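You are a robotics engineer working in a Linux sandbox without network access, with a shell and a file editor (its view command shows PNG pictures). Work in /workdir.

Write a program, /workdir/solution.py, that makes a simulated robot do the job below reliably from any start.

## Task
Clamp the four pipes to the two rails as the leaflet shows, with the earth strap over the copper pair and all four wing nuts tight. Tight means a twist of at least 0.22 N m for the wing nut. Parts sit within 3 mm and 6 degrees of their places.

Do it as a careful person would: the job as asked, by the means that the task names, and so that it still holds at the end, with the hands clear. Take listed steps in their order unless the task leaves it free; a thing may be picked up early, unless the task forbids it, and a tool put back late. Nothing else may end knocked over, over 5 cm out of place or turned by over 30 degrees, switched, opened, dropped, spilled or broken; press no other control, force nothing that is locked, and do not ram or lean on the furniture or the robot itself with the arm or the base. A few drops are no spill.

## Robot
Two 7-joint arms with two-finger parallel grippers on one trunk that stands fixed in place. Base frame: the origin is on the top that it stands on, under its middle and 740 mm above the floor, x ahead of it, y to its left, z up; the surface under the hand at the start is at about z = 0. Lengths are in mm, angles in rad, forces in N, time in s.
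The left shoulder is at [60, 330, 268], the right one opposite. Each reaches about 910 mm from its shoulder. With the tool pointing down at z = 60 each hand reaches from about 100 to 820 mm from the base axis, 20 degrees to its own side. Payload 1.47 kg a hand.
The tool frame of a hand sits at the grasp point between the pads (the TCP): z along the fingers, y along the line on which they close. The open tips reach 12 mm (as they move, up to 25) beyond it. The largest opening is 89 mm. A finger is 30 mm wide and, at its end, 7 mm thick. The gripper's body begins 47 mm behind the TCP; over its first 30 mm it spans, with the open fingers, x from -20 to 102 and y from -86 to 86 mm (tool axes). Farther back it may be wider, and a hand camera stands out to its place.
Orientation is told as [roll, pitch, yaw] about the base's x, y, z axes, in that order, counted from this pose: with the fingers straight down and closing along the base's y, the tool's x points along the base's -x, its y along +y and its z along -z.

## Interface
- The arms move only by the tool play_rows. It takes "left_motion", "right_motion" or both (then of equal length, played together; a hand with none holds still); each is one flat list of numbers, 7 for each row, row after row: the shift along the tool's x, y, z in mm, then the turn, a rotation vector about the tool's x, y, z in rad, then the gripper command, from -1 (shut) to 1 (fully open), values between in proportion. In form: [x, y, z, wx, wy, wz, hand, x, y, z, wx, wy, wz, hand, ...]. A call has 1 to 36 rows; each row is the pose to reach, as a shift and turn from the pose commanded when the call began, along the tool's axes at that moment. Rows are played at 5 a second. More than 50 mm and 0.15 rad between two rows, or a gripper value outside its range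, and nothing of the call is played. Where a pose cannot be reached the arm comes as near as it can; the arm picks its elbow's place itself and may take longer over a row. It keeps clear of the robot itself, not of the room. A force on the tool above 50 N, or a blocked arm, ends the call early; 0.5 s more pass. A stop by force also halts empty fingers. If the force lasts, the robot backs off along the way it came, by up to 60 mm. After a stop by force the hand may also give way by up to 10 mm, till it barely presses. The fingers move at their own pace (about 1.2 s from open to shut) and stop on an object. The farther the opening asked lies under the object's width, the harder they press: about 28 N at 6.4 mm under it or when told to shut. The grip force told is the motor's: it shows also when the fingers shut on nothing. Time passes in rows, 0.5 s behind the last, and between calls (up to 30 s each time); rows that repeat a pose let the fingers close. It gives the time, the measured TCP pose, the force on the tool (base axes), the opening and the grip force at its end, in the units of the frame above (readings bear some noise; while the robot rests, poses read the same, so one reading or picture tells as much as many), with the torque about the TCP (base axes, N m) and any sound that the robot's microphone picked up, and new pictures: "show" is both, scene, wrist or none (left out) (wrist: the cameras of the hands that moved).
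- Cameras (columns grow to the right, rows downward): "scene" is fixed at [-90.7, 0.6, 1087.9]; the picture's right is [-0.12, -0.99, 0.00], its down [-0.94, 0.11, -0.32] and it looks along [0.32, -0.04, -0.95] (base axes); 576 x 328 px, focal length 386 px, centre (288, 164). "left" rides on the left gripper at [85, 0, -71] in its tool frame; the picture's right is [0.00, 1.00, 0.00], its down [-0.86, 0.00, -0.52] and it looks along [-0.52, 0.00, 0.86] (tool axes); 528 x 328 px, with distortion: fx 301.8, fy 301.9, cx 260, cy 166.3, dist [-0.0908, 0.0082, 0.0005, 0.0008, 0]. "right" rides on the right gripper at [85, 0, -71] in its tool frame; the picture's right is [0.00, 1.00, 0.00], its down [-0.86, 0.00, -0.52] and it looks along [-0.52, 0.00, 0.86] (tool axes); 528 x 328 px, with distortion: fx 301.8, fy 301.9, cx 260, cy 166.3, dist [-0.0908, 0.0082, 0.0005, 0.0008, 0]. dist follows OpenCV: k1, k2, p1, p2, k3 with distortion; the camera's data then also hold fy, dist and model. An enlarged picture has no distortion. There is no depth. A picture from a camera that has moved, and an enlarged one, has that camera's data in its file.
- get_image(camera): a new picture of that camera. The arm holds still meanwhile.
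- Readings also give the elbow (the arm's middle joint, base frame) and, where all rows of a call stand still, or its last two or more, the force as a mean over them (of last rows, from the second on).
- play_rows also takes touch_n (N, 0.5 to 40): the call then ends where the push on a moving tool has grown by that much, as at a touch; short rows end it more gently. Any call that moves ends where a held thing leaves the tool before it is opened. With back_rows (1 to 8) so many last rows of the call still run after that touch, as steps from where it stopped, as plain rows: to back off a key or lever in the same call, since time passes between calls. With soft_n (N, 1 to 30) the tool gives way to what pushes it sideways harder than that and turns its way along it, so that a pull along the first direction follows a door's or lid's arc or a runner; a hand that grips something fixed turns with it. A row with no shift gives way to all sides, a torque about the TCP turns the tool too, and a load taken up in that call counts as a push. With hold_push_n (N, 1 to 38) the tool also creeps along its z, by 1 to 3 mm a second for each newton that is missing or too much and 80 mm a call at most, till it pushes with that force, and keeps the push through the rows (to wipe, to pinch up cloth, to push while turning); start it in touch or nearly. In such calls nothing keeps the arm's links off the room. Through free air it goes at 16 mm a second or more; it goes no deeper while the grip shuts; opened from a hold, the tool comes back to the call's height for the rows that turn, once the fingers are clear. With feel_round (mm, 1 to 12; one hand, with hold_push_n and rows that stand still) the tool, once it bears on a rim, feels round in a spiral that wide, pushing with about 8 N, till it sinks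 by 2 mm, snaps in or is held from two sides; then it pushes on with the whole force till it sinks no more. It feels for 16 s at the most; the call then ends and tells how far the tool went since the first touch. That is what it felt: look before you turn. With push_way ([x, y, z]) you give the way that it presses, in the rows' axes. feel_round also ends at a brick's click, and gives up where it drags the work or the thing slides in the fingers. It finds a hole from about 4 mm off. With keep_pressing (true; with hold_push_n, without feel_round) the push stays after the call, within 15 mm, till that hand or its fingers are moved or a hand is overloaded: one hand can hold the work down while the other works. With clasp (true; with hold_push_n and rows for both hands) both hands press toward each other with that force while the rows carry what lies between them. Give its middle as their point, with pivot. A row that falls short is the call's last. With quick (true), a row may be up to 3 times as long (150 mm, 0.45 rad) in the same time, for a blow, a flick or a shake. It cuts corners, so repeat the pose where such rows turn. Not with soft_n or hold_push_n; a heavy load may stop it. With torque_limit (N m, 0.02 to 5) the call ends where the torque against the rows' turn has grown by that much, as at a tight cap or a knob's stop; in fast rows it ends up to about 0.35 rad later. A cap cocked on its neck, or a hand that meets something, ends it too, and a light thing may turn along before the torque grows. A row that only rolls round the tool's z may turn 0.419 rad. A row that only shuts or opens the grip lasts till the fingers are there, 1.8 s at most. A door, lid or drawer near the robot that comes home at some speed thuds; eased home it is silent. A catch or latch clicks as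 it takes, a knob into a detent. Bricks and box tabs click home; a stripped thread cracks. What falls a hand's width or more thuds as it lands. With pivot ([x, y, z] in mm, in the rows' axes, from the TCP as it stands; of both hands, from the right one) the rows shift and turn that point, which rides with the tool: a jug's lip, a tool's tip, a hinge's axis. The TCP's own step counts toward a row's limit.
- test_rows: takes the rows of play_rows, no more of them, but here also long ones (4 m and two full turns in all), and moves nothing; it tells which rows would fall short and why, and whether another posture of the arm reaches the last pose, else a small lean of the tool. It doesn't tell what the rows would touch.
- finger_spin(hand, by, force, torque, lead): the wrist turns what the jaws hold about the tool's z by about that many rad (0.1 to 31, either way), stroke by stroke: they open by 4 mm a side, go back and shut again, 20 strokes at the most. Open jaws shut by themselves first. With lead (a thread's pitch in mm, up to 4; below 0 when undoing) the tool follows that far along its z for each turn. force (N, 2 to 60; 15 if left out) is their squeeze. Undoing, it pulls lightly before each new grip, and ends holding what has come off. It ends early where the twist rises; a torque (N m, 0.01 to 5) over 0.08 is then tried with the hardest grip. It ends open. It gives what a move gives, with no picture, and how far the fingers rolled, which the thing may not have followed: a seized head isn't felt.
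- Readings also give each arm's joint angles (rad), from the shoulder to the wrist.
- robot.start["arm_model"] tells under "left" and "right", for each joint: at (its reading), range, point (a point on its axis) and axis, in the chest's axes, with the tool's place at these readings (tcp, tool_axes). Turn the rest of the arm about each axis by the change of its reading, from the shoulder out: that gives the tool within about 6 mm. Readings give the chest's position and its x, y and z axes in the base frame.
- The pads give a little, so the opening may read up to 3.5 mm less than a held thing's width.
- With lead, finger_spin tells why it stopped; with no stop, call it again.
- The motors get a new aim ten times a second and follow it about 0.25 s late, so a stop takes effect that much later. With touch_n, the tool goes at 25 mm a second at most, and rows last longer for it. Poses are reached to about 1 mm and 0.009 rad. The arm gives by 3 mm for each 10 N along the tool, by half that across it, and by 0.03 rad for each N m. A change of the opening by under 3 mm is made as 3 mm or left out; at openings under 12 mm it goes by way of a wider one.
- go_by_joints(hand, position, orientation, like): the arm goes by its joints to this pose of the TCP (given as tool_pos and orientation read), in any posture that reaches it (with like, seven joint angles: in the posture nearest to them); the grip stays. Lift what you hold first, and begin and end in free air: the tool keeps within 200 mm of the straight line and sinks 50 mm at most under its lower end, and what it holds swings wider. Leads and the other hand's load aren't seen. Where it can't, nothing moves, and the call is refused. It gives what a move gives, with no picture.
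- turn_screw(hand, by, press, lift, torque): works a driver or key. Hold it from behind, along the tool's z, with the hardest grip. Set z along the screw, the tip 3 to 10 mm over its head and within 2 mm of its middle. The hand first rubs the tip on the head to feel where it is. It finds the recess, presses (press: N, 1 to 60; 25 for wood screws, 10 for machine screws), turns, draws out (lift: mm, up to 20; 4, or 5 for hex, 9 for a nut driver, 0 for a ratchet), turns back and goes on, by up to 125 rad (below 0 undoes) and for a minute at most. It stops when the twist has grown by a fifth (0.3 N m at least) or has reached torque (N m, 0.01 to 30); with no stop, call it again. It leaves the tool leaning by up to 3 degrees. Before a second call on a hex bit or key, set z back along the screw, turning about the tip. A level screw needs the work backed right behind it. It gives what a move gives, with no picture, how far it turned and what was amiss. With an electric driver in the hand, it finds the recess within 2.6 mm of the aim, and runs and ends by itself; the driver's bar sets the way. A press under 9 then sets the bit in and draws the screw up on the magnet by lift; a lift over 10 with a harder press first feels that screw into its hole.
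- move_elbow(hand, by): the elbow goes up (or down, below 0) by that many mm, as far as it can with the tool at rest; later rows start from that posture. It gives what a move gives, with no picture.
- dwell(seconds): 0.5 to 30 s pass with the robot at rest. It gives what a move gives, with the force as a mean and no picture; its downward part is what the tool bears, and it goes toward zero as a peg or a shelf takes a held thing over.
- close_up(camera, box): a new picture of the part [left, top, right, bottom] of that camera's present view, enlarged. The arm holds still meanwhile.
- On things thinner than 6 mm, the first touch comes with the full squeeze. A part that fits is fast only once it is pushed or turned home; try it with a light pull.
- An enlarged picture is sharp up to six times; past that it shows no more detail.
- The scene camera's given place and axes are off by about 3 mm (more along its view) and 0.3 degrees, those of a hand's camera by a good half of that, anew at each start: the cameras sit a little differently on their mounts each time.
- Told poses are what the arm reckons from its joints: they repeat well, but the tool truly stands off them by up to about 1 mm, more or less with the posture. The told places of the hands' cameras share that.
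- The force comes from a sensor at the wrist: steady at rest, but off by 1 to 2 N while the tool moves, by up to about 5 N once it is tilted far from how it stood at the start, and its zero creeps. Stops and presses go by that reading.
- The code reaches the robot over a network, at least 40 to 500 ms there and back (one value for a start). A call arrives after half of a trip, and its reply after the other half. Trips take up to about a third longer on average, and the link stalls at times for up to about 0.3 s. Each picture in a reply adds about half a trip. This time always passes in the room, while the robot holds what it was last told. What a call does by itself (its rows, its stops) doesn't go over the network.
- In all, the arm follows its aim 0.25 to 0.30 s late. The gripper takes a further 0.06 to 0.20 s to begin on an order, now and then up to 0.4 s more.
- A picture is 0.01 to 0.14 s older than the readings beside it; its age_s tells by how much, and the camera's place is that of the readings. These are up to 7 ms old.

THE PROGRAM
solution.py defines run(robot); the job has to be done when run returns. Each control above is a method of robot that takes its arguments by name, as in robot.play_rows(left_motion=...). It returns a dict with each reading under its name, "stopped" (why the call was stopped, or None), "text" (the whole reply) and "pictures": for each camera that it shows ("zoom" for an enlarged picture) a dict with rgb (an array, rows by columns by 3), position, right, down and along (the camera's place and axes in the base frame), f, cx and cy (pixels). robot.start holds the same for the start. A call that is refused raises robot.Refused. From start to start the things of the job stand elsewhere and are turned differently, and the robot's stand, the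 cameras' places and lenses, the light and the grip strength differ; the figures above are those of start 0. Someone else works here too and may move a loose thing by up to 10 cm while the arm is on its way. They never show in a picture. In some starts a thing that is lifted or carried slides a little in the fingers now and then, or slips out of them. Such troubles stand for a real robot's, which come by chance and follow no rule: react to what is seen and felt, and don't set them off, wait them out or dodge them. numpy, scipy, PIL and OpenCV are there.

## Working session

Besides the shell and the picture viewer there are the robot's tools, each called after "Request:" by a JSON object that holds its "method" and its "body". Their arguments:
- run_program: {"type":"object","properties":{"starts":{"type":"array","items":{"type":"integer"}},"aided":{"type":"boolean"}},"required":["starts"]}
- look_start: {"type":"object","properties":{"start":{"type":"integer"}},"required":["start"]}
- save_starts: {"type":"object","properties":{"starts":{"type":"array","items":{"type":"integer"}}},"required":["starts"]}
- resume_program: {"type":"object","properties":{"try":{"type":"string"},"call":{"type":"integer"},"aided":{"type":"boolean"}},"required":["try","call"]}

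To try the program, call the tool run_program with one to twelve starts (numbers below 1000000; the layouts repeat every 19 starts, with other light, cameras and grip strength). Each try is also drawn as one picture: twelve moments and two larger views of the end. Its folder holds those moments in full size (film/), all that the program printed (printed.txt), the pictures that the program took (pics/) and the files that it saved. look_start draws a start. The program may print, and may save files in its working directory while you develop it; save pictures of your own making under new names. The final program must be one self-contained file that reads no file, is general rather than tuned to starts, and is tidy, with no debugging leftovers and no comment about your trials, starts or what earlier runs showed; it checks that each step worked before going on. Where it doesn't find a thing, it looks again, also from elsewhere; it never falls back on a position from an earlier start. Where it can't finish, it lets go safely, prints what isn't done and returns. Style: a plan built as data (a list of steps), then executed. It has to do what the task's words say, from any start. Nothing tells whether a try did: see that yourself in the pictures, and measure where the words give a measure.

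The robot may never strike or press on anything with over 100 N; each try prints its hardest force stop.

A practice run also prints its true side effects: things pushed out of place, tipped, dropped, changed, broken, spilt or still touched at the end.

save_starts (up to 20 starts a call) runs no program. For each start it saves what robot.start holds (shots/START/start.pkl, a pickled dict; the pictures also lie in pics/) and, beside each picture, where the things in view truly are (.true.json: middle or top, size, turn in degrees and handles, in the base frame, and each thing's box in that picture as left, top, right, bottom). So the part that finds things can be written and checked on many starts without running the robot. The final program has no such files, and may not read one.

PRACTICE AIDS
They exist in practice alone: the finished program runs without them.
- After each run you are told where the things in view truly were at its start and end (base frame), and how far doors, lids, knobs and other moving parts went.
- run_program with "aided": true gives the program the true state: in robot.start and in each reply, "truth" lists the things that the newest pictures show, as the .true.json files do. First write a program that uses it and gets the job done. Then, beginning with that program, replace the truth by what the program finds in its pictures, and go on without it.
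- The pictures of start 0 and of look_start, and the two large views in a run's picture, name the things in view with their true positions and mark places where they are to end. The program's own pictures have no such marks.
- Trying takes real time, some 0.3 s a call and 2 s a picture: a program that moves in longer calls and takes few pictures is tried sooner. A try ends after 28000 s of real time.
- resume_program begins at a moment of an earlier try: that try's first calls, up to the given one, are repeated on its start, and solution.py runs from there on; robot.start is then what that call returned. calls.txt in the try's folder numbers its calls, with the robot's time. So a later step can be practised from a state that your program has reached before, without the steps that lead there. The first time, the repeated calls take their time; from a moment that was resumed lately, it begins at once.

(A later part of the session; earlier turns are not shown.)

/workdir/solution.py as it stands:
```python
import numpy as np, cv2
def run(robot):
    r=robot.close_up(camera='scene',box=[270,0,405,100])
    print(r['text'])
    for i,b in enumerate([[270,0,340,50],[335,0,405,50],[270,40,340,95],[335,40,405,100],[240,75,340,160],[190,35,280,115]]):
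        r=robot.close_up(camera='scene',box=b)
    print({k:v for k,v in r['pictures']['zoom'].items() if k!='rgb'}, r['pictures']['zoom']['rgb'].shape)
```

Request:
{"method": "run_program", "body": {"starts": [1], "aided": true}}

```text
start 1: the program ran to its end; ended at 1 s after 7 calls; force stops 0; side effects: none; picture: runs/003_start1/film.png
truly, at the start (base frame, mm): small clamp saddle middle [116.0, 172.0, 11.0], turned 14.0 degrees; small clamp top middle [116.0, 45.0, 11.0], turned 92.0 degrees; hot copper pipe middle [340.0, 403.0, 17.0], turned -90.0 degrees; small clamp saddle middle [86.0, -111.0, 11.0], turned 77.0 degrees; small clamp top middle [469.0, -119.0, 11.0], turned 47.0 degrees; cold copper pipe middle [340.0, 453.0, 17.0], turned -90.0 degrees; large clamp saddle middle [383.0, -41.0, 14.0], turned 112.0 degrees; large clamp top middle [564.0, -143.0, 13.0], turned -96.0 degrees; waste pipe middle [340.0, 508.0, 22.0], turned -90.0 degrees; large clamp saddle middle [452.0, -278.0, 14.0], turned 135.0 degrees; large clamp top middle [253.0, -107.0, 13.0], turned 117.0 degrees; waste pipe middle [340.0, 569.0, 22.0], turned -90.0 degrees; earth strap middle [143.0, 450.0, 10.0], turned 166.0 degrees; wing nut middle [139.0, 249.0, 7.0], turned -74.0 degrees; leaflet middle [633.0, 221.0, 133.0], turned -80.0 degrees
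truly, at the end (base frame, mm): small clamp saddle middle [116.0, 172.0, 11.0], turned 14.0 degrees; small clamp top middle [116.0, 45.0, 11.0], turned 92.0 degrees; hot copper pipe middle [340.0, 403.0, 17.0], turned -90.0 degrees; small clamp saddle middle [86.0, -111.0, 11.0], turned 77.0 degrees; small clamp top middle [469.0, -119.0, 11.0], turned 47.0 degrees; cold copper pipe middle [340.0, 453.0, 17.0], turned -90.0 degrees; large clamp saddle middle [383.0, -41.0, 14.0], turned 112.0 degrees; large clamp top middle [564.0, -143.0, 13.0], turned -96.0 degrees; waste pipe middle [340.0, 508.0, 22.0], turned -90.0 degrees; large clamp saddle middle [452.0, -278.0, 14.0], turned 135.0 degrees; large clamp top middle [253.0, -107.0, 13.0], turned 117.0 degrees; waste pipe middle [340.0, 569.0, 22.0], turned -90.0 degrees; earth strap middle [143.0, 450.0, 10.0], turned 166.0 degrees; wing nut middle [185.0, 579.0, 7.0], turned 67.0 degrees; wing nut middle [139.0, 249.0, 7.0], turned -74.0 degrees; leaflet middle [633.0, 221.0, 133.0], turned -80.0 degrees
3.28 times; it has an f, cx and cy of its own
{'position': array([  48.6,    5.3, 1197.8]), 'right': array([ 0.5687, -0.8225,  0.    ]), 'down': array([-0.8158, -0.564 , -0.1276]), 'along': array([ 0.105 ,  0.0726, -0.9918]), 'f': 1257.2, 'cx': 505.3, 'cy': 528.9, 'age_s': 0.028} (328, 576, 3)
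```

```bash
cd /workdir; ls -R runs/003_start1; cat runs/003_start1/calls.txt; cat > tmp/grid.py <<'E'
import sys,cv2,numpy as np
# grid.py out cols scale files...
out,cols,sc=sys.argv[1],int(sys.argv[2]),float(sys.argv[3])
ims=[]
for f in sys.argv[4:]:
    im=cv2.imread(f); im=cv2.resize(im,None,fx=sc,fy=sc,interpolation=cv2.INTER_CUBIC)
    cv2.putText(im,f.split('/')[-1][:-4],(4,14),0,0.45,(0,255,255),1); ims.append(im)
H=max(i.shape[0] for i in ims);W=max(i.shape[1] for i in ims)
ims=[cv2.copyMakeBorder(i,0,H-i.shape[0],0,W-i.shape[1],0) for i in ims]
while len(ims)%cols: ims.append(np.zeros_like(ims[0]))
cv2.imwrite(out,np.vstack([np.hstack(ims[i:i+cols]) for i in range(0,len(ims),cols)]))
E
python3 tmp/grid.py tmp/g.png 3 1 runs/003_start1/pics/*zoom*.png
```

```text
runs/003_start1:
calls.txt
film
film.png
pics
printed.txt
solution.py

runs/003_start1/film:
00_0s.png
01_0s.png
02_0s.png
03_0s.png
04_0s.png
05_0s.png
06_1s.png
07_1s.png
08_1s.png
09_1s.png
10_1s.png
11_1s.png

runs/003_start1/pics:
000_left.json
000_left.png
000_right.json
000_right.png
000_scene.json
000_scene.png
001_zoom.json
001_zoom.png
002_zoom.json
002_zoom.png
003_zoom.json
003_zoom.png
004_zoom.json
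004_zoom.png
005_zoom.json
005_zoom.png
006_zoom.json
006_zoom.png
007_zoom.json
007_zoom.png
1 0.1 s close_up
2 0.2 s close_up
3 0.4 s close_up
4 0.6 s close_up
5 0.7 s close_up
6 0.9 s close_up
7 1.0 s close_up
```

View /workdir/tmp/g.png

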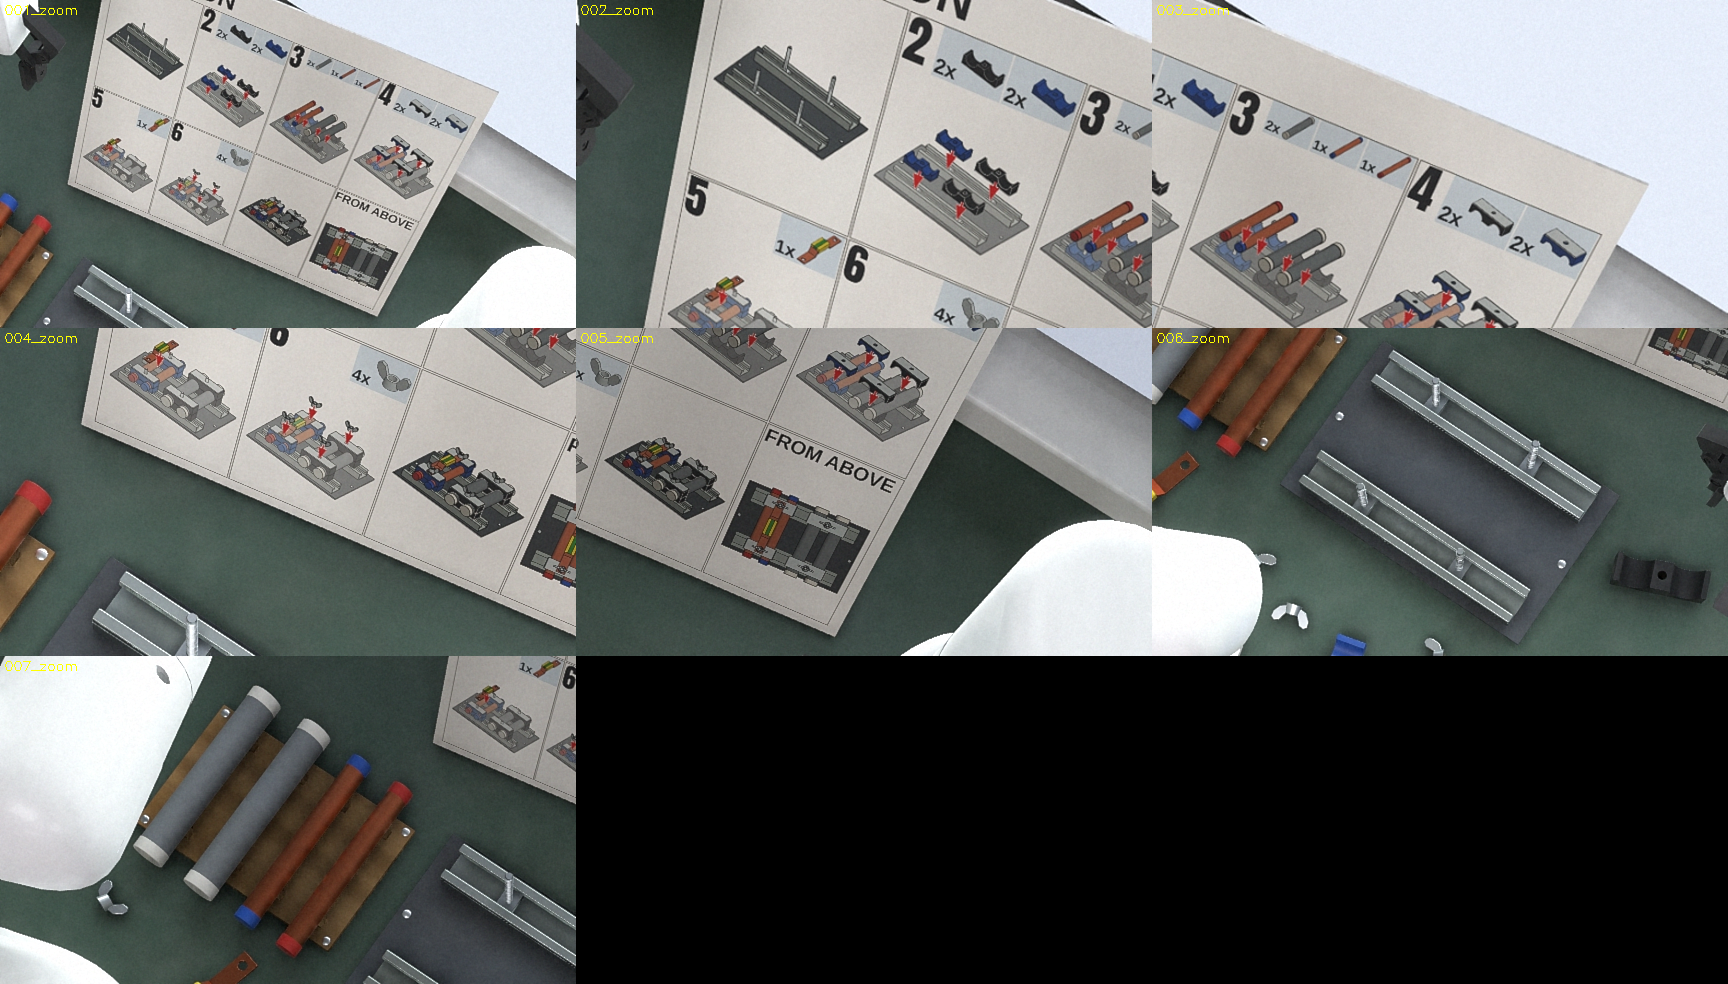

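View /workdir/runs/003_start1/film.png

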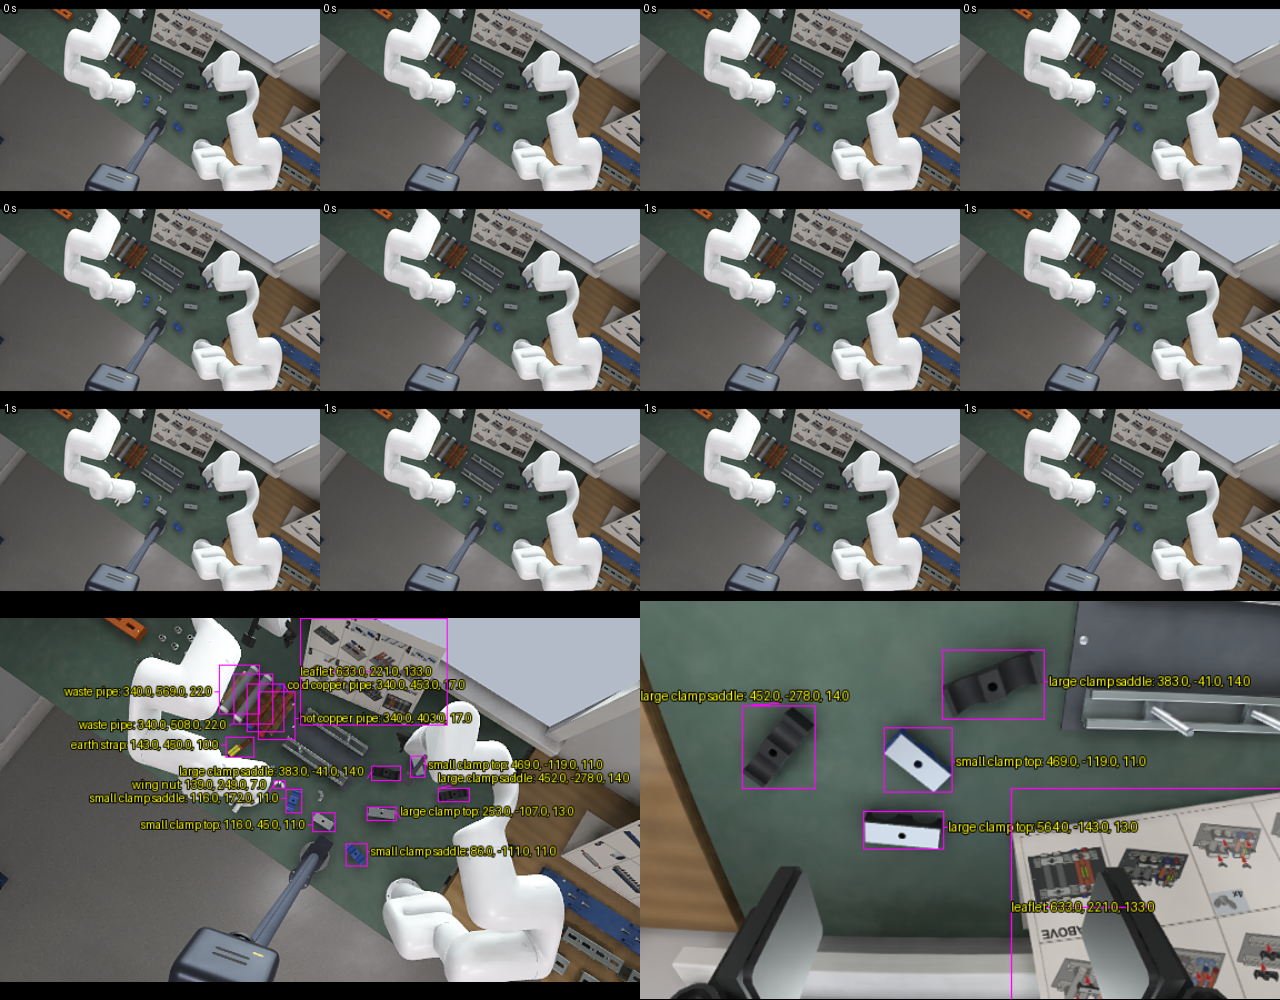

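```bash
cd /workdir; mkdir -p dev; cat > dev/base0.py <<'E'
import numpy as np, cv2, json, time
from scipy.spatial.transform import Rotation as Rot
np.set_printoptions(precision=2,suppress=True,linewidth=200)
R0=np.diag([-1.,1,-1])
def Rz(a): return Rot.from_euler('z',a).as_matrix()
def Ry(a): return Rot.from_euler('y',a).as_matrix()
def Rx(a): return Rot.from_euler('x',a).as_matrix()
def down(yaw,pitch=0,roll=0): return Rz(np.radians(yaw))@Ry(np.radians(pitch))@Rx(np.radians(roll))@R0
def rpy(R): return Rot.from_matrix(R@R0).as_euler('xyz')
class H:
    def __init__(s,robot,side):
        s.r=robot;s.side=side;s.take(robot.start);s.p=s.mp.copy();s.R=s.mR.copy();s.g=min(1,s.open/44.4-1)
    def take(s,d):
        s.d=d;n=s.side
        s.mp=np.array(d[n+'_tool_pos'],float);s.mR=Rot.from_euler('xyz',d[n+'_orientation']).as_matrix()@R0
        s.q=np.array(d[n+'_joint angles']);s.open=d[n+'_opening'];s.F=np.array(d[n+'_ft_force']);s.T=np.array(d[n+'_torque']);s.gf=d[n+'_finger_force']
    def rows(s,p,R,g,step=45,rot=.14,n=1):
        rv=Rot.from_matrix(s.R.T@R).as_rotvec();d=s.R.T@(p-s.p)
        n=int(max(n,np.ceil(np.linalg.norm(d)/step),np.ceil(np.linalg.norm(rv)/rot)))
        return [list(d*(i+1)/n)+list(rv*(i+1)/n)+[g] for i in range(n)]
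    def go(s,p=None,R=None,g=None,step=45,rot=.14,n=1,hold=0,say=True,**kw):
        p=s.p if p is None else np.array(p,float);R=s.R if R is None else R
        if g is not None: s.g=np.clip(g/44.4-1,-1,1)
        rows=s.rows(p,R,s.g,step,rot,n);rows+= [rows[-1]]*hold
        assert len(rows)<=36,len(rows)
        d=s.r.play_rows(**{s.side+'_motion':[float(v) for r in rows for v in r]},**kw)
        s.take(d)
        if d['stopped'] or 'hold_push_n' in kw or 'soft_n' in kw: s.p=s.mp.copy();s.R=s.mR.copy()
        else: s.p=p.copy();s.R=R.copy()
        if say: s.say(f'go {p}')
        extra=[l for l in d['text'].split('\n') if not l.startswith(('left_','right_','clock','chest'))]
        if extra: print('    TEXT',extra)
        return d
    def say(s,t=''):
        print(s.side,t,'t',s.d['clock'],'->',s.mp,np.degrees(rpy(s.mR)),'F',s.F,'T',s.T,'open',s.open,'gf',s.gf,'q',s.q,s.d['stopped'] or '')
    def jump(s,p,R,like=None):
        kw={} if like is None else {'like':[float(v) for v in like]}
        d=s.r.go_by_joints(hand=s.side,position=[float(v) for v in p],orientation=[float(v) for v in rpy(R)],**kw)
        s.take(d);s.p=s.mp.copy();s.R=s.mR.copy();s.say('jump');return d
    def test(s,p,R):
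        rows=s.rows(np.array(p,float),R,s.g,400,1.)
        return s.r.test_rows(**{s.side+'_motion':[float(v) for r in rows for v in r]})
    def aim(s,pt,R,dist):
        "tcp position such that the camera looks at pt from dist"
        return np.array(pt,float)-R@(np.array([85,0,-71.])+dist*np.array([-.517,0,.856]))
    def zoom(s,pt,size):
        c=s.mp+s.mR@[85,0,-71.];v=s.mR.T@(np.array(pt)-c)
        z=v@[-.517,0,.856];u=260+301.8*v[1]/z;w=166.3+301.8*(v@[-.856,0,-.517])/z
        hw=301.8*size/2/z;hh=hw*328/528
        b=[int(max(0,u-hw)),int(max(0,w-hh)),int(min(528,u+hw)),int(min(328,w+hh))]
        return s.r.close_up(camera=s.side,box=b)
E
cat > dev/e1.py <<'E'
def run(robot):
    L=H(robot,'left');R=H(robot,'right')
    L.go([250,450,330],down(45))
    def look(h,pt,Rm,dist,size):
        h.go(h.aim(pt,Rm,dist),Rm); h.zoom(pt,size)
    # start 5
    R.go([330,-173,300],down(-40))
    R.go([330,-173,300],down(-130))
    for name,pt,yaw in [('ss',[238,-129,11],-126),('lt',[380,-107,13],-100)]:
        look(R,pt,down(yaw,31),200,130)
        R.go(R.p+[0,0,60])
        look(R,pt,down(yaw,-25),200,130)
        R.go(R.p+[0,0,100])
    R.go([330,-173,300],down(-180))
    look(R,[251,-381,14],down(-187,31),200,130)
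    look(R,[251,-381,14],down(-187,-25),200,130)
    R.go(R.p+[0,0,150])
    R.go([330,0,300],down(-180))
    look(R,[340,100,20],down(-180,31),300,400)
    R.go(R.p+[0,0,60])
    look(R,[340,100,20],down(-270,-10),300,400)
    R.go(R.p+[0,0,60])
    print(R.test([29,-238,60],down(-90))['text'])
E
cat dev/base0.py dev/e1.py > solution.py
```

```text
(no output)
```

Request:
{"method": "run_program", "body": {"starts": [5]}}

```text
start 5: the program ran to its end; ended at 40 s after 29 calls; force stops 0; side effects: none; picture: runs/004_start5/film.png
truly, at the start (base frame, mm): small clamp saddle middle [94.0, 88.0, 11.0], turned 179.0 degrees; small clamp top middle [143.0, -33.0, 11.0], turned -49.0 degrees; hot copper pipe middle [340.0, 303.0, 17.0], turned -90.0 degrees; small clamp saddle middle [238.0, -129.0, 11.0], turned -36.0 degrees; small clamp top middle [614.0, -203.0, 11.0], turned -65.0 degrees; cold copper pipe middle [340.0, 353.0, 17.0], turned -90.0 degrees; large clamp saddle middle [103.0, -153.0, 14.0], turned -60.0 degrees; large clamp top middle [380.0, -107.0, 13.0], turned 170.0 degrees; waste pipe middle [340.0, 408.0, 22.0], turned -90.0 degrees; large clamp saddle middle [251.0, -381.0, 14.0], turned -97.0 degrees; large clamp top middle [407.0, -324.0, 13.0], turned 108.0 degrees; waste pipe middle [340.0, 469.0, 22.0], turned -90.0 degrees; earth strap middle [150.0, 248.0, 10.0], turned -4.0 degrees; wing nut middle [35.0, 176.0, 7.0], turned -54.0 degrees; wing nut middle [135.0, 175.0, 7.0], turned 30.0 degrees; wing nut middle [447.0, 4.0, 7.0], turned -2.0 degrees
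truly, at the end (base frame, mm): small clamp saddle middle [94.0, 88.0, 11.0], turned 179.0 degrees; small clamp top middle [143.0, -33.0, 11.0], turned -49.0 degrees; hot copper pipe middle [340.0, 303.0, 17.0], turned -90.0 degrees; small clamp saddle middle [238.0, -129.0, 11.0], turned -36.0 degrees; small clamp top middle [614.0, -203.0, 11.0], turned -65.0 degrees; cold copper pipe middle [340.0, 353.0, 17.0], turned -90.0 degrees; large clamp saddle middle [103.0, -153.0, 14.0], turned -60.0 degrees; large clamp top middle [380.0, -107.0, 13.0], turned 170.0 degrees; waste pipe middle [340.0, 408.0, 22.0], turned -90.0 degrees; large clamp saddle middle [251.0, -381.0, 14.0], turned -97.0 degrees; large clamp top middle [407.0, -324.0, 13.0], turned 108.0 degrees; waste pipe middle [340.0, 469.0, 22.0], turned -90.0 degrees; earth strap middle [150.0, 248.0, 10.0], turned -4.0 degrees; wing nut middle [35.0, 176.0, 7.0], turned -54.0 degrees; wing nut middle [135.0, 175.0, 7.0], turned 30.0 degrees; wing nut middle [447.0, 4.0, 7.0], turned -2.0 degrees
0 mm and 0.07 rad)', "right joints allow a turn about the tool's z of: [2.269, -2.793]"]
right go [ 309.58 -388.19   97.04] t 29.0 -> [ 343.1 -367.8  160.9] [  6.42 -31.57 169.48] F [0.  0.2 0. ] T [-0.01 -0.02  0.02] open 88.8 gf 0.0 q [ 1.56 -0.95 -1.4   2.24 -0.65  1.78  0.79] 
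    TEXT ["right joints allow a turn about the tool's z of: [2.793, -4.538]"]
right go [ 309.58 -388.19  247.04] t 30.7 -> [ 361.8 -355.5  309. ] [  6.3  -31.51 170.  ] F [-0.3  0.1 -0.1] T [ 0.   -0.03  0.01] open 88.8 gf 0.0 q [ 1.63 -0.81 -1.21  1.89 -0.44  2.08  0.77] 
    TEXT ["right joints allow a turn about the tool's z of: [2.793, -3.84]"]
right go [330.   0. 300.] t 33.3 -> [387.3  35.6 327.7] [  4.7   -7.62 179.51] F [-0.4  0.3 -0.1] T [-0.02 -0.07  0.01] open 88.8 gf 0.0 q [ 2.93 -0.47 -1.79  1.5  -0.37  1.67  1.13] 
    TEXT ["right joints allow a turn about the tool's z of: [1.92, -4.538]"]
right go [304.39 100.   215.37] t 34.7 -> [357.6 114.7 253.7] [   4.58   18.91 -178.3 ] F [ 0.2  0.2 -0.2] T [-0.02  0.   -0.01] open 88.8 gf 0.1 q [ 3.06 -0.66 -1.6   1.79 -1.    1.47  1.63] 
    TEXT ['right hand out of reach, approached as far as the arm can: row 4 (row 4: joint 1 at its end (1 is at the shoulder); short by 20.0 mm and 0.07 rad)', "right joints allow a turn about the tool's z of: [1.396, -4.712]"]
right go [304.39 100.   275.37] t 35.7 -> [359.9 114.9 265.9] [   4.3    19.31 -178.88] F [-0.3  0.2 -0.2] T [-0.03 -0.06 -0.01] open 88.8 gf 0.0 q [ 3.06 -0.61 -1.62  1.77 -0.96  1.46  1.61] 
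    TEXT ['right hand out of reach, approached as far as the arm can: row 1 (row 1: joint 1 at its end (1 is at the shoulder); short by 17.0 mm and 0.0 rad)', "right joints allow a turn about the tool's z of: [1.396, -4.712]"]
right go [340.   -1.3 190.8] t 38.9 -> [377.9   7.  183.7] [11.8  -5.5  87.78] F [-0.1  0.2  0.1] T [-0.02 -0.01  0.02] open 88.8 gf 0.1 q [ 2.53 -0.6  -1.62  2.05 -0.41  1.14  2.7 ] 
    TEXT ["right joints allow a turn about the tool's z of: [0.698, -6.283]"]
right go [340.   -1.3 250.8] t 40.1 -> [390.3  11.7 242.1] [11.8  -5.61 87.89] F [0.2 0.  0.2] T [0.03 0.02 0.  ] open 88.8 gf 0.0 q [ 2.53 -0.58 -1.57  1.9  -0.37  1.29  2.68] 
    TEXT ["right joints allow a turn about the tool's z of: [0.698, -6.283]"]
right hand would fall short: row 3, 4 (row 3: the arm would meet the robot's body; short by 109.0 mm and 0.803 rad; no clear posture reaches the last pose from here; it does with the tool turned by [-0.175, -0.175, 0.052] rad about the base axes)
```

```bash
cd /workdir; head -30 runs/004_start5/printed.txt | cut -c1-330; python3 tmp/grid.py tmp/g.png 3 1 runs/004_start5/pics/*zoom*.png
```

```text
left go [250. 450. 330.] t 2.2 -> [250.1 450.7 329.6] [-0.29  0.29 44.86] F [ 0.3  0.  -0.4] T [0.02 0.04 0.01] open 88.8 gf 0.0 q [ 0.21 -1.02 -0.42  2.42 -0.35  1.69 -2.43] 
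    TEXT ["left joints allow a turn about the tool's z of: [2.094, -6.283]"]
right go [ 330. -173.  300.] t 3.9 -> [ 329.3 -173.2  299.7] [  0.29  -0.17 -40.11] F [0.  0.  0.1] T [0.01 0.   0.01] open 88.8 gf 0.1 q [ 1.17 -0.67 -0.47  2.35 -0.3   1.41 -1.61] 
    TEXT ["right joints allow a turn about the tool's z of: [5.76, -2.618]"]
right go [ 330. -173.  300.] t 6.9 -> [ 330.6 -173.3  300.1] [  -0.11   -0.11 -129.89] F [-0.2  0.   0.1] T [ 0.01 -0.03  0.  ] open 88.8 gf 0.2 q [ 0.8  -0.59 -0.21  2.35 -0.12  1.37 -0.23] 
    TEXT ["right joints allow a turn about the tool's z of: [4.189, -4.189]"]
right go [ 216.94 -157.99  106.36] t 10.2 -> [ 239.3 -160.3  143.2] [  -0.29   25.1  -127.02] F [-0.1 -0.3 -0.2] T [ 0.05 -0.01  0.02] open 88.8 gf 0.2 q [ 1.5  -2.02 -1.12  3.16 -1.35  1.64  0.53] 
    TEXT ['right hand out of reach, approached as far as the arm can: row 5 (row 5: joint 2, 4 at its end (1 is at the shoulder); short by 43.0 mm and 0.105 rad)', "right joints allow a turn about the tool's z of: [2.443, -3.491]"]
right go [ 216.94 -157.99  166.36] t 11.4 -> [ 242.4 -155.3  202.5] [  -0.11   25.1  -126.8 ] F [-0.1  0.  -0.2] T [ 0.02 -0.02  0.  ] open 88.8 gf 0.2 q [ 1.63 -1.76 -0.76  3.01 -1.03  1.49  0.58] 
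    TEXT ["right joints allow a turn about the tool's z of: [4.189, -3.665]"]
right go [272.69 -81.25  94.04] t 13.5 -> [294.5 -86.2 121. ] [  -0.17  -31.11 -126.68] F [-0.1 -0.1 -0.1] T [ 0.01 -0.04  0.02] open 88.8 gf 0.0 q [ 2.68 -0.97 -1.59  2.1  -0.74  1.71  0.6 ] 
    TEXT ["right joints allow a turn about the tool's z of: [2.967, -4.014]"]
right go [272.69 -81.25 194.04] t 14.9 -> [300.5 -78.1 220.9] [  -0.11  -30.83 -126.74] F [-0.2  0.2 -0.2] T [-0.03 -0.04  0.02] open 88.8 gf 0.0 q [ 2.67 -0.87 -1.44  1.93 -0.59  1.9   0.56] 
    TEXT ["right joints allow a turn about the tool's z of: [2.967, -4.189]"]
right go [ 373.78 -142.29  108.36] t 17.1 -> [ 395.6 -146.9  133.8] [  -3.09   25.9  -102.1 ] F [-0.1  0.3  0.2] T [-0.05  0.    0.01] open 88.8 gf 0.1 q [ 1.77 -1.62 -1.38  2.58 -1.31  1.28 -0.17] 
    TEXT ["right joints allow a turn about the tool's z of: [4.538, -2.793]"]
right go [ 373.78 -142.29  168.36] t 18.3 -> [ 399.4 -142.   193.8] [  -2.98   25.73 -102.16] F [0.1 0.1 0. ] T [-0.01  0.01  0.  ] open 88.8 gf 0.1 q [ 1.84 -1.57 -1.2   2.5  -1.16  1.35 -0.14] 
    TEXT ["right joints allow a turn about the tool's z of: [4.363, -2.967]"]
right go [390.25 -48.87  96.04] t 20.4 -> [412.6 -54.8 113. ] [ -3.5  -30.42 -99.18] F [-0.1  0.2  0. ] T [-0.02 -0.04  0.02] open 88.8 gf 0.1 q [ 2.95 -1.06 -1.74  1.72 -1.    1.87  0.04] 
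    TEXT ["right joints allow a turn about the tool's z of: [3.142, -3.142]"]
right go [390.25 -48.87 196.04] t 21.8 -> [418.7 -47.1 212.9] [ -3.38 -30.19 -99.18] F [0.2 0.  0. ] T [ 0.    0.   -0.01] open 88.8 gf 0.2 q [ 2.99 -0.95 -1.65  1.55 -0.91  2.05 -0.03] 
    TEXT ["right joints allow a turn about the tool's z of: [3.142, -3.142]"]
right go [ 330. -173.  300.] t 24.6 -> [ 363.9 -161.2  329.9] [  4.47  -3.67 179.22] F [ 0.1  0.  -0.3] T [0.01 0.02 0.01] open 88.8 gf 0.0 q [ 1.93 -0.83 -0.92  2.04 -0.6   1.76  1.16] 
    TEXT ["right joints allow a turn about the tool's z of: [2.269, -4.887]"]
right go [ 215.43 -376.63  109.36] t 26.8 -> [ 250.7 -354.4  183.6] [  5.9   23.89 175.5 ] F [-0.2  0.2 -0.3] T [-0.02 -0.05  0.  ] open 88.8 gf 0.0 q [ 0.79 -2.01 -0.46  3.16 -0.85  1.78  0.77] 
    TEXT ['right hand out of reach, approached as far as the arm can: row 7 (row 7: joint 2, 4 at its end (1 is at the shoulder); short by 34.0 mm and 0.07 rad)', "right joints allow a turn about the tool's z of: [2.269, -2.793]"]
right go [ 309.58 -388.19   97.04] t 29.0 -> [ 343.1 -367.8  160.9] [  6.42 -31.57 169.48] F [0.  0.2 0. ] T [-0.01 -0.02  0.02] open 88.8 gf 0.0 q [ 1.56 -0.95 -1.4   2.24 -0.65  1.78  0.79] 
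    TEXT ["right joints allow a turn about the tool's z of: [2.793, -4.538]"]
right go [ 309.58 -388.19  247.04] t 30.7 -> [ 361.8 -355.5  309. ] [  6.3  -31.51 170.  ] F [-0.3  0.1 -0.1] T [ 0.   -0.03  0.01] open 88.8 gf 0.0 q [ 1.63 -0.81 -1.21  1.89 -0.44  2.08  0.77] 
    TEXT ["right joints allow a turn about the tool's z of: [2.793, -3.84]"]
```

View /workdir/tmp/g.png

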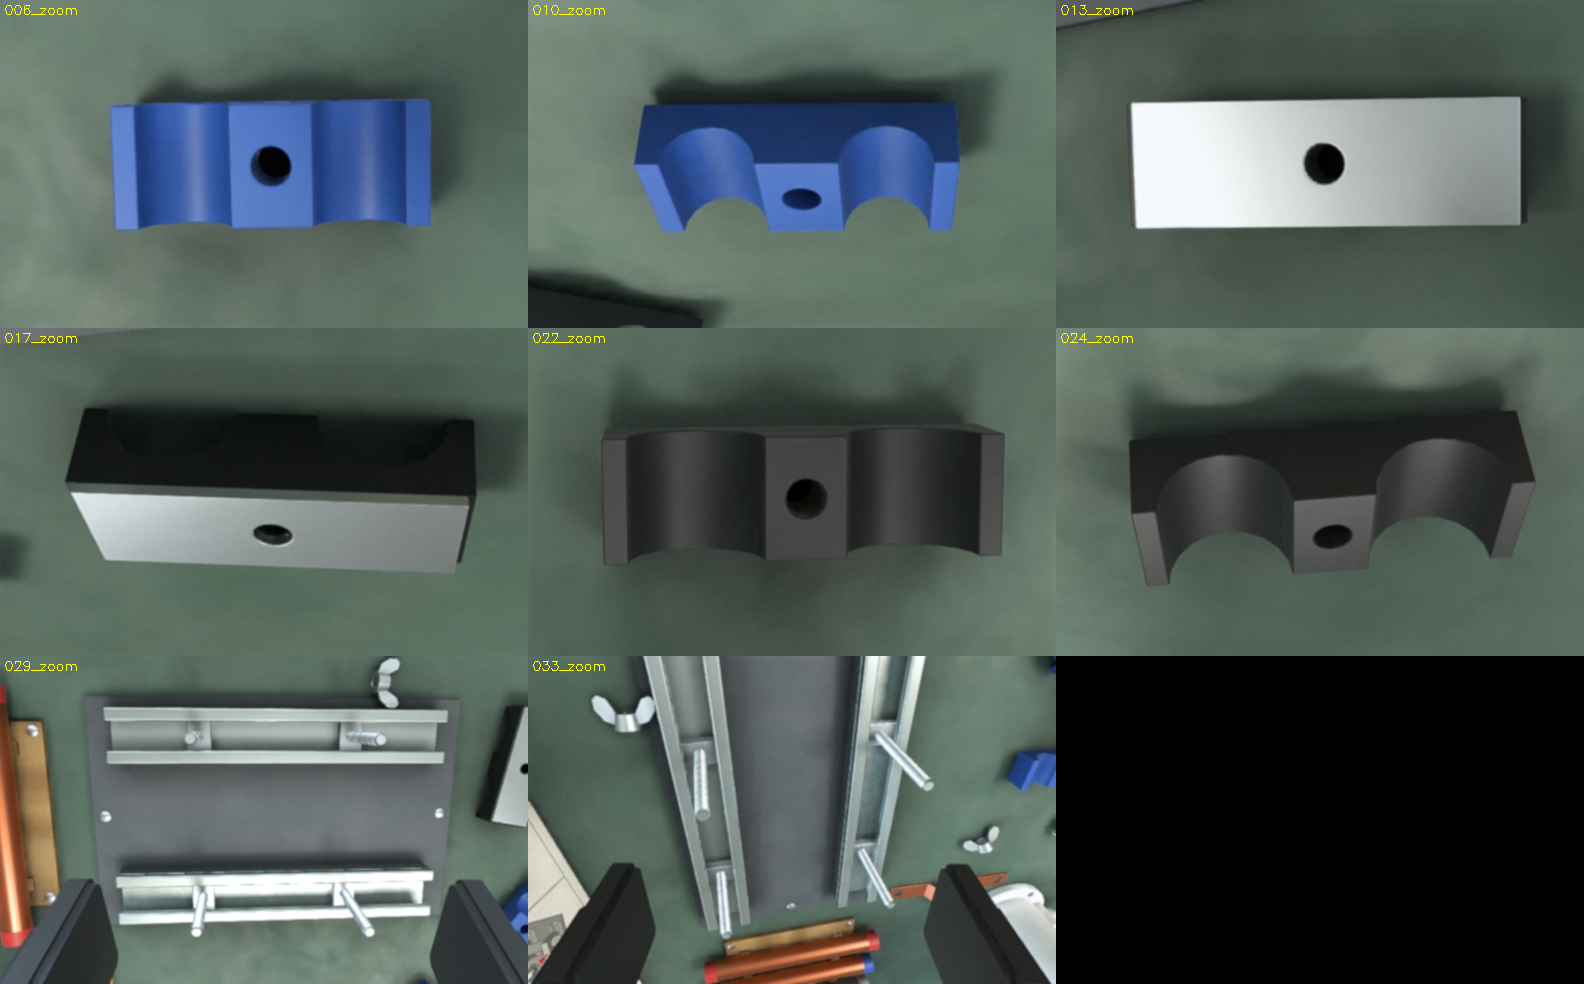

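```bash
cd /workdir; cat >> dev/base0.py <<'E'
def rodr(a,t):
    K=np.array([[0,-a[2],a[1]],[a[2],0,-a[0]],[-a[1],a[0],0]]);return np.eye(3)+np.sin(t)*K+(1-np.cos(t))*K@K
class Kin:
    def __init__(s,start,side):
        m=start['arm_model'][side];C=np.array(start['chest axes'],float).T;c=np.array(start['chest position'],float)
        s.at=np.array(m['at']);s.lim=np.array(m['range']);s.pt=np.array(m['point'])@C.T+c;s.ax=np.array(m['axis'])@C.T
        s.ax/=np.linalg.norm(s.ax,axis=1)[:,None]
        s.tcp=C@m['tcp']+c;s.Rt=C@np.array(m['tool_axes']).T;s.sgn=s.ax[0,2]
    def fk(s,q):
        R=np.eye(3);t=np.zeros(3);P=[];A=[]
        for i in range(7):
            P.append(R@s.pt[i]+t);A.append(R@s.ax[i])
            Q=rodr(s.ax[i],q[i]-s.at[i]);t=t+R@(s.pt[i]-Q@s.pt[i]);R=R@Q
        return R@s.tcp+t,R@s.Rt,np.array(P),np.array(A)
    def ik(s,p,R,q0,lock=True):
        q=np.array(q0,float)
        for it in range(100):
            a,B,P,A=s.fk(q);e=np.r_[(p-a)/200,Rot.from_matrix(R@B.T).as_rotvec()]
            if np.linalg.norm(e)<1e-4: return q
            J=np.vstack([np.cross(A,a-P).T/200,A.T])
            if lock: J[:,2]=0
            dq=J.T@np.linalg.solve(J@J.T+1e-3*np.eye(6),e);q=q+dq*min(1,.4/abs(dq).max())
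            q[6]=(q[6]+np.pi)%(2*np.pi)-np.pi;q=np.clip(q,s.lim[:,0],s.lim[:,1])
        return None
    def nice(s,p,R):
        az=np.arctan2(p[1]-s.pt[0,1],p[0]-s.pt[0,0])*s.sgn
        return s.ik(np.array(p,float),R,[az,0,0,2.,0,1.1,0])
def J(h,p,R):
    q=Kin(h.r.start,h.side).nice(p,R);print('like',q)
    return h.jump(p,R,q)
E
sed -i "s/if d\['stopped'\] or 'hold_push_n'/if d['stopped'] or 'out of reach' in d['text'] or 'hold_push_n'/; s/if not l.startswith(('left_','right_','clock','chest'))/if not l.startswith(('left_','right_','clock','chest')) and 'joints allow' not in l/" dev/base0.py
cat > dev/e2.py <<'E'
def run(robot):
    L=H(robot,'left');R=H(robot,'right')
    J(L,[400,450,300],down(180))
    def look(h,pt,Rm,dist,size):
        p=h.aim(pt,Rm,dist)
        J(h,p+[0,0,100],Rm);h.go(p); h.zoom(pt,size); h.go(p+[0,0,100])
    n=[447,4,7]
    look(R,n,down(-92,31),200,60)
    look(R,n,down(-92,-25),220,60)
    look(R,n,down(88,-25),220,60)
    look(R,n,down(-2,-25),220,60)
    look(R,[350,45,40],down(88,-45),260,150)
    look(R,[340,100,20],down(180,31),300,350)
    look(R,[340,100,20],down(180,-20),300,350)
    look(R,[340,100,20],down(90,0),300,350)
    look(R,[340,100,20],down(-90,0),300,350)
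    J(R,[400,-250,300],down(180))
    look(L,[150,248,10],down(86,-10),280,200)
    look(L,[150,248,10],down(180,0),280,200)
    look(L,[340,380,20],down(180,31),300,400)
    look(L,[340,380,20],down(90,-15),300,400)
    look(L,[340,380,20],down(180,-25),300,400)
    # gripper views
    J(L,[380,150,300],Rx(np.radians(-59))@down(-90))
    J(R,[380,-130,240],down(180))
    for g in [89,40,0]:
        R.go(g=g,hold=7)
        L.zoom(R.p+[0,0,60],400)
        robot.get_image(camera='right')
    R.go(R=down(90),g=89)
    L.zoom(R.p+[0,0,60],400)
E
cat dev/base0.py dev/e2.py > solution.py
```

```text
(no output)
```

Request:
{"method": "run_program", "body": {"starts": [5]}}

```text
start 5: the program ran to its end; ended at 98 s after 71 calls; force stops 0; side effects: none; picture: runs/005_start5/film.png
truly, at the start (base frame, mm): small clamp saddle middle [94.0, 88.0, 11.0], turned 179.0 degrees; small clamp top middle [143.0, -33.0, 11.0], turned -49.0 degrees; hot copper pipe middle [340.0, 303.0, 17.0], turned -90.0 degrees; small clamp saddle middle [238.0, -129.0, 11.0], turned -36.0 degrees; small clamp top middle [614.0, -203.0, 11.0], turned -65.0 degrees; cold copper pipe middle [340.0, 353.0, 17.0], turned -90.0 degrees; large clamp saddle middle [103.0, -153.0, 14.0], turned -60.0 degrees; large clamp top middle [380.0, -107.0, 13.0], turned 170.0 degrees; waste pipe middle [340.0, 408.0, 22.0], turned -90.0 degrees; large clamp saddle middle [251.0, -381.0, 14.0], turned -97.0 degrees; large clamp top middle [407.0, -324.0, 13.0], turned 108.0 degrees; waste pipe middle [340.0, 469.0, 22.0], turned -90.0 degrees; earth strap middle [150.0, 248.0, 10.0], turned -4.0 degrees; wing nut middle [35.0, 176.0, 7.0], turned -54.0 degrees; wing nut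 middle [135.0, 175.0, 7.0], turned 30.0 degrees; wing nut middle [447.0, 4.0, 7.0], turned -2.0 degrees
truly, at the end (base frame, mm): small clamp saddle middle [94.0, 88.0, 11.0], turned 179.0 degrees; small clamp top middle [143.0, -33.0, 11.0], turned -49.0 degrees; hot copper pipe middle [340.0, 303.0, 17.0], turned -90.0 degrees; small clamp saddle middle [238.0, -129.0, 11.0], turned -36.0 degrees; small clamp top middle [614.0, -203.0, 11.0], turned -65.0 degrees; cold copper pipe middle [340.0, 353.0, 17.0], turned -90.0 degrees; large clamp saddle middle [103.0, -153.0, 14.0], turned -60.0 degrees; large clamp top middle [380.0, -107.0, 13.0], turned 170.0 degrees; waste pipe middle [340.0, 408.0, 22.0], turned -90.0 degrees; large clamp saddle middle [251.0, -381.0, 14.0], turned -97.0 degrees; large clamp top middle [407.0, -324.0, 13.0], turned 108.0 degrees; waste pipe middle [340.0, 469.0, 22.0], turned -90.0 degrees; earth strap middle [150.0, 248.0, 10.0], turned -4.0 degrees; wing nut middle [35.0, 176.0, 7.0], turned -54.0 degrees; wing nut middle [135.0, 175.0, 7.0], turned 30.0 degrees; wing nut middle [447.0, 4.0, 7.0], turned -2.0 degrees
3 -0.3] T [ 0.07 -0.03  0.02] open 88.8 gf 0.0 q [-0.35 -1.34  0.    2.83  0.19  1.15 -0.39] 
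like [ 0.43 -0.58  0.    2.41 -0.24  1.43 -1.1 ]
left jump t 74.9 -> [340.  264.  281.1] [  0.   -15.18  89.9 ] F [ 0.  -0.1  0.1] T [0.01 0.   0.  ] open 88.8 gf 0.0 q [ 0.42 -0.58  0.    2.41 -0.24  1.43 -1.1 ] 
left go [340.   264.2  181.33] t 76.1 -> [339.9 264.2 181.7] [  0.   -15.13  90.18] F [-0.3 -0.2 -0.2] T [ 0.04 -0.04  0.  ] open 88.8 gf 0.0 q [ 0.41 -0.51 -0.01  2.65 -0.27  1.12 -1.03] 
left go [340.   264.2  281.33] t 77.5 -> [339.2 264.6 282.1] [ -0.23 -14.9   90.13] F [-0.2 -0.6  0.2] T [ 0.08 -0.03  0.  ] open 88.8 gf 0.1 q [ 0.42 -0.59  0.    2.42 -0.24  1.43 -1.1 ] 
like [-0.09  0.2   0.    1.68 -0.04  1.7  -0.09]
left jump t 79.4 -> [482.6 380.5 259.1] [  -0.11  -24.81 -179.79] F [ 0.2 -0.1 -0.1] T [ 0.01  0.01 -0.02] open 88.8 gf 0.1 q [-0.07  0.2  -0.02  1.68 -0.04  1.7  -0.09] 
left go [482.05 380.   158.77] t 80.7 -> [480.9 379.3 158.3] [  -0.11  -24.92 -179.97] F [0.3 0.  0.3] T [-0.01  0.    0.  ] open 88.8 gf 0.1 q [-0.07  0.27 -0.02  1.88 -0.04  1.43 -0.08] 
left go [482.05 380.   258.77] t 82.0 -> [480.7 379.1 258.5] [ -0.11 -24.69 179.85] F [ 0.   0.  -0.4] T [-0.01  0.02 -0.02] open 88.8 gf 0.2 q [-0.07  0.19 -0.02  1.69 -0.04  1.69 -0.09] 
like [-0.06 -0.47  0.    2.54  1.06  1.36  1.11]
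left jump t 84.2 -> [379.8 149.7 299.8] [ -0.4  -58.9  -89.67] F [ 0.   0.  -1.4] T [-0.17  0.01 -0.05] open 88.8 gf 0.1 q [-0.07 -0.46  0.01  2.54  1.07  1.37  1.11] 
like [ 0.56 -0.32  0.    2.33 -0.    1.13  0.56]
right jump t 85.5 -> [ 379.4 -129.1  239.7] [  -0.11    0.11 -179.98] F [0.  0.1 0.2] T [ 0.01 -0.01  0.  ] open 88.8 gf 0.0 q [ 0.54 -0.32  0.02  2.33  0.01  1.13  0.56] 
right go [ 379.4 -129.1  239.7] t 87.8 -> [ 380.4 -130.1  240.4] [   0.      0.06 -179.98] F [-0.2  0.2  0.1] T [ 0.01 -0.03  0.  ] open 88.8 gf 0.0 q [ 0.54 -0.32  0.02  2.33  0.01  1.13  0.55] 
right go [ 379.4 -129.1  239.7] t 91.1 -> [ 380.5 -130.1  240.3] [   0.      0.06 -179.98] F [-0.3  0.1  0.3] T [ 0.01 -0.05  0.  ] open 40.0 gf 0.0 q [ 0.54 -0.32  0.02  2.33  0.01  1.13  0.55] 
right go [ 379.4 -129.1  239.7] t 94.2 -> [ 380.5 -130.1  240.3] [   0.      0.06 -179.98] F [-0.4  0.1  0.2] T [ 0.01 -0.06  0.  ] open 0.0 gf 22.8 q [ 0.54 -0.32  0.02  2.33  0.01  1.13  0.55] 
right go [ 379.4 -129.1  239.7] t 97.5 -> [ 379.6 -129.5  239.7] [-0.11 -0.11 90.07] F [-0.2  0.   0.3] T [ 0.01 -0.04  0.  ] open 88.3 gf 0.0 q [ 0.3  -0.33  0.23  2.33  0.08  1.13  2.06]
```

```bash
cd /workdir; grep TEXT runs/005_start5/printed.txt | cut -c1-330; python3 tmp/grid.py tmp/g.png 3 1.1 $(ls runs/005_start5/pics/*zoom*.png | head -12); python3 tmp/grid.py tmp/g2.png 3 1.1 $(ls runs/005_start5/pics/*zoom*.png | tail -6) $(ls runs/005_start5/pics/*right*.png | tail -3)
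```

```text
(no output)
```

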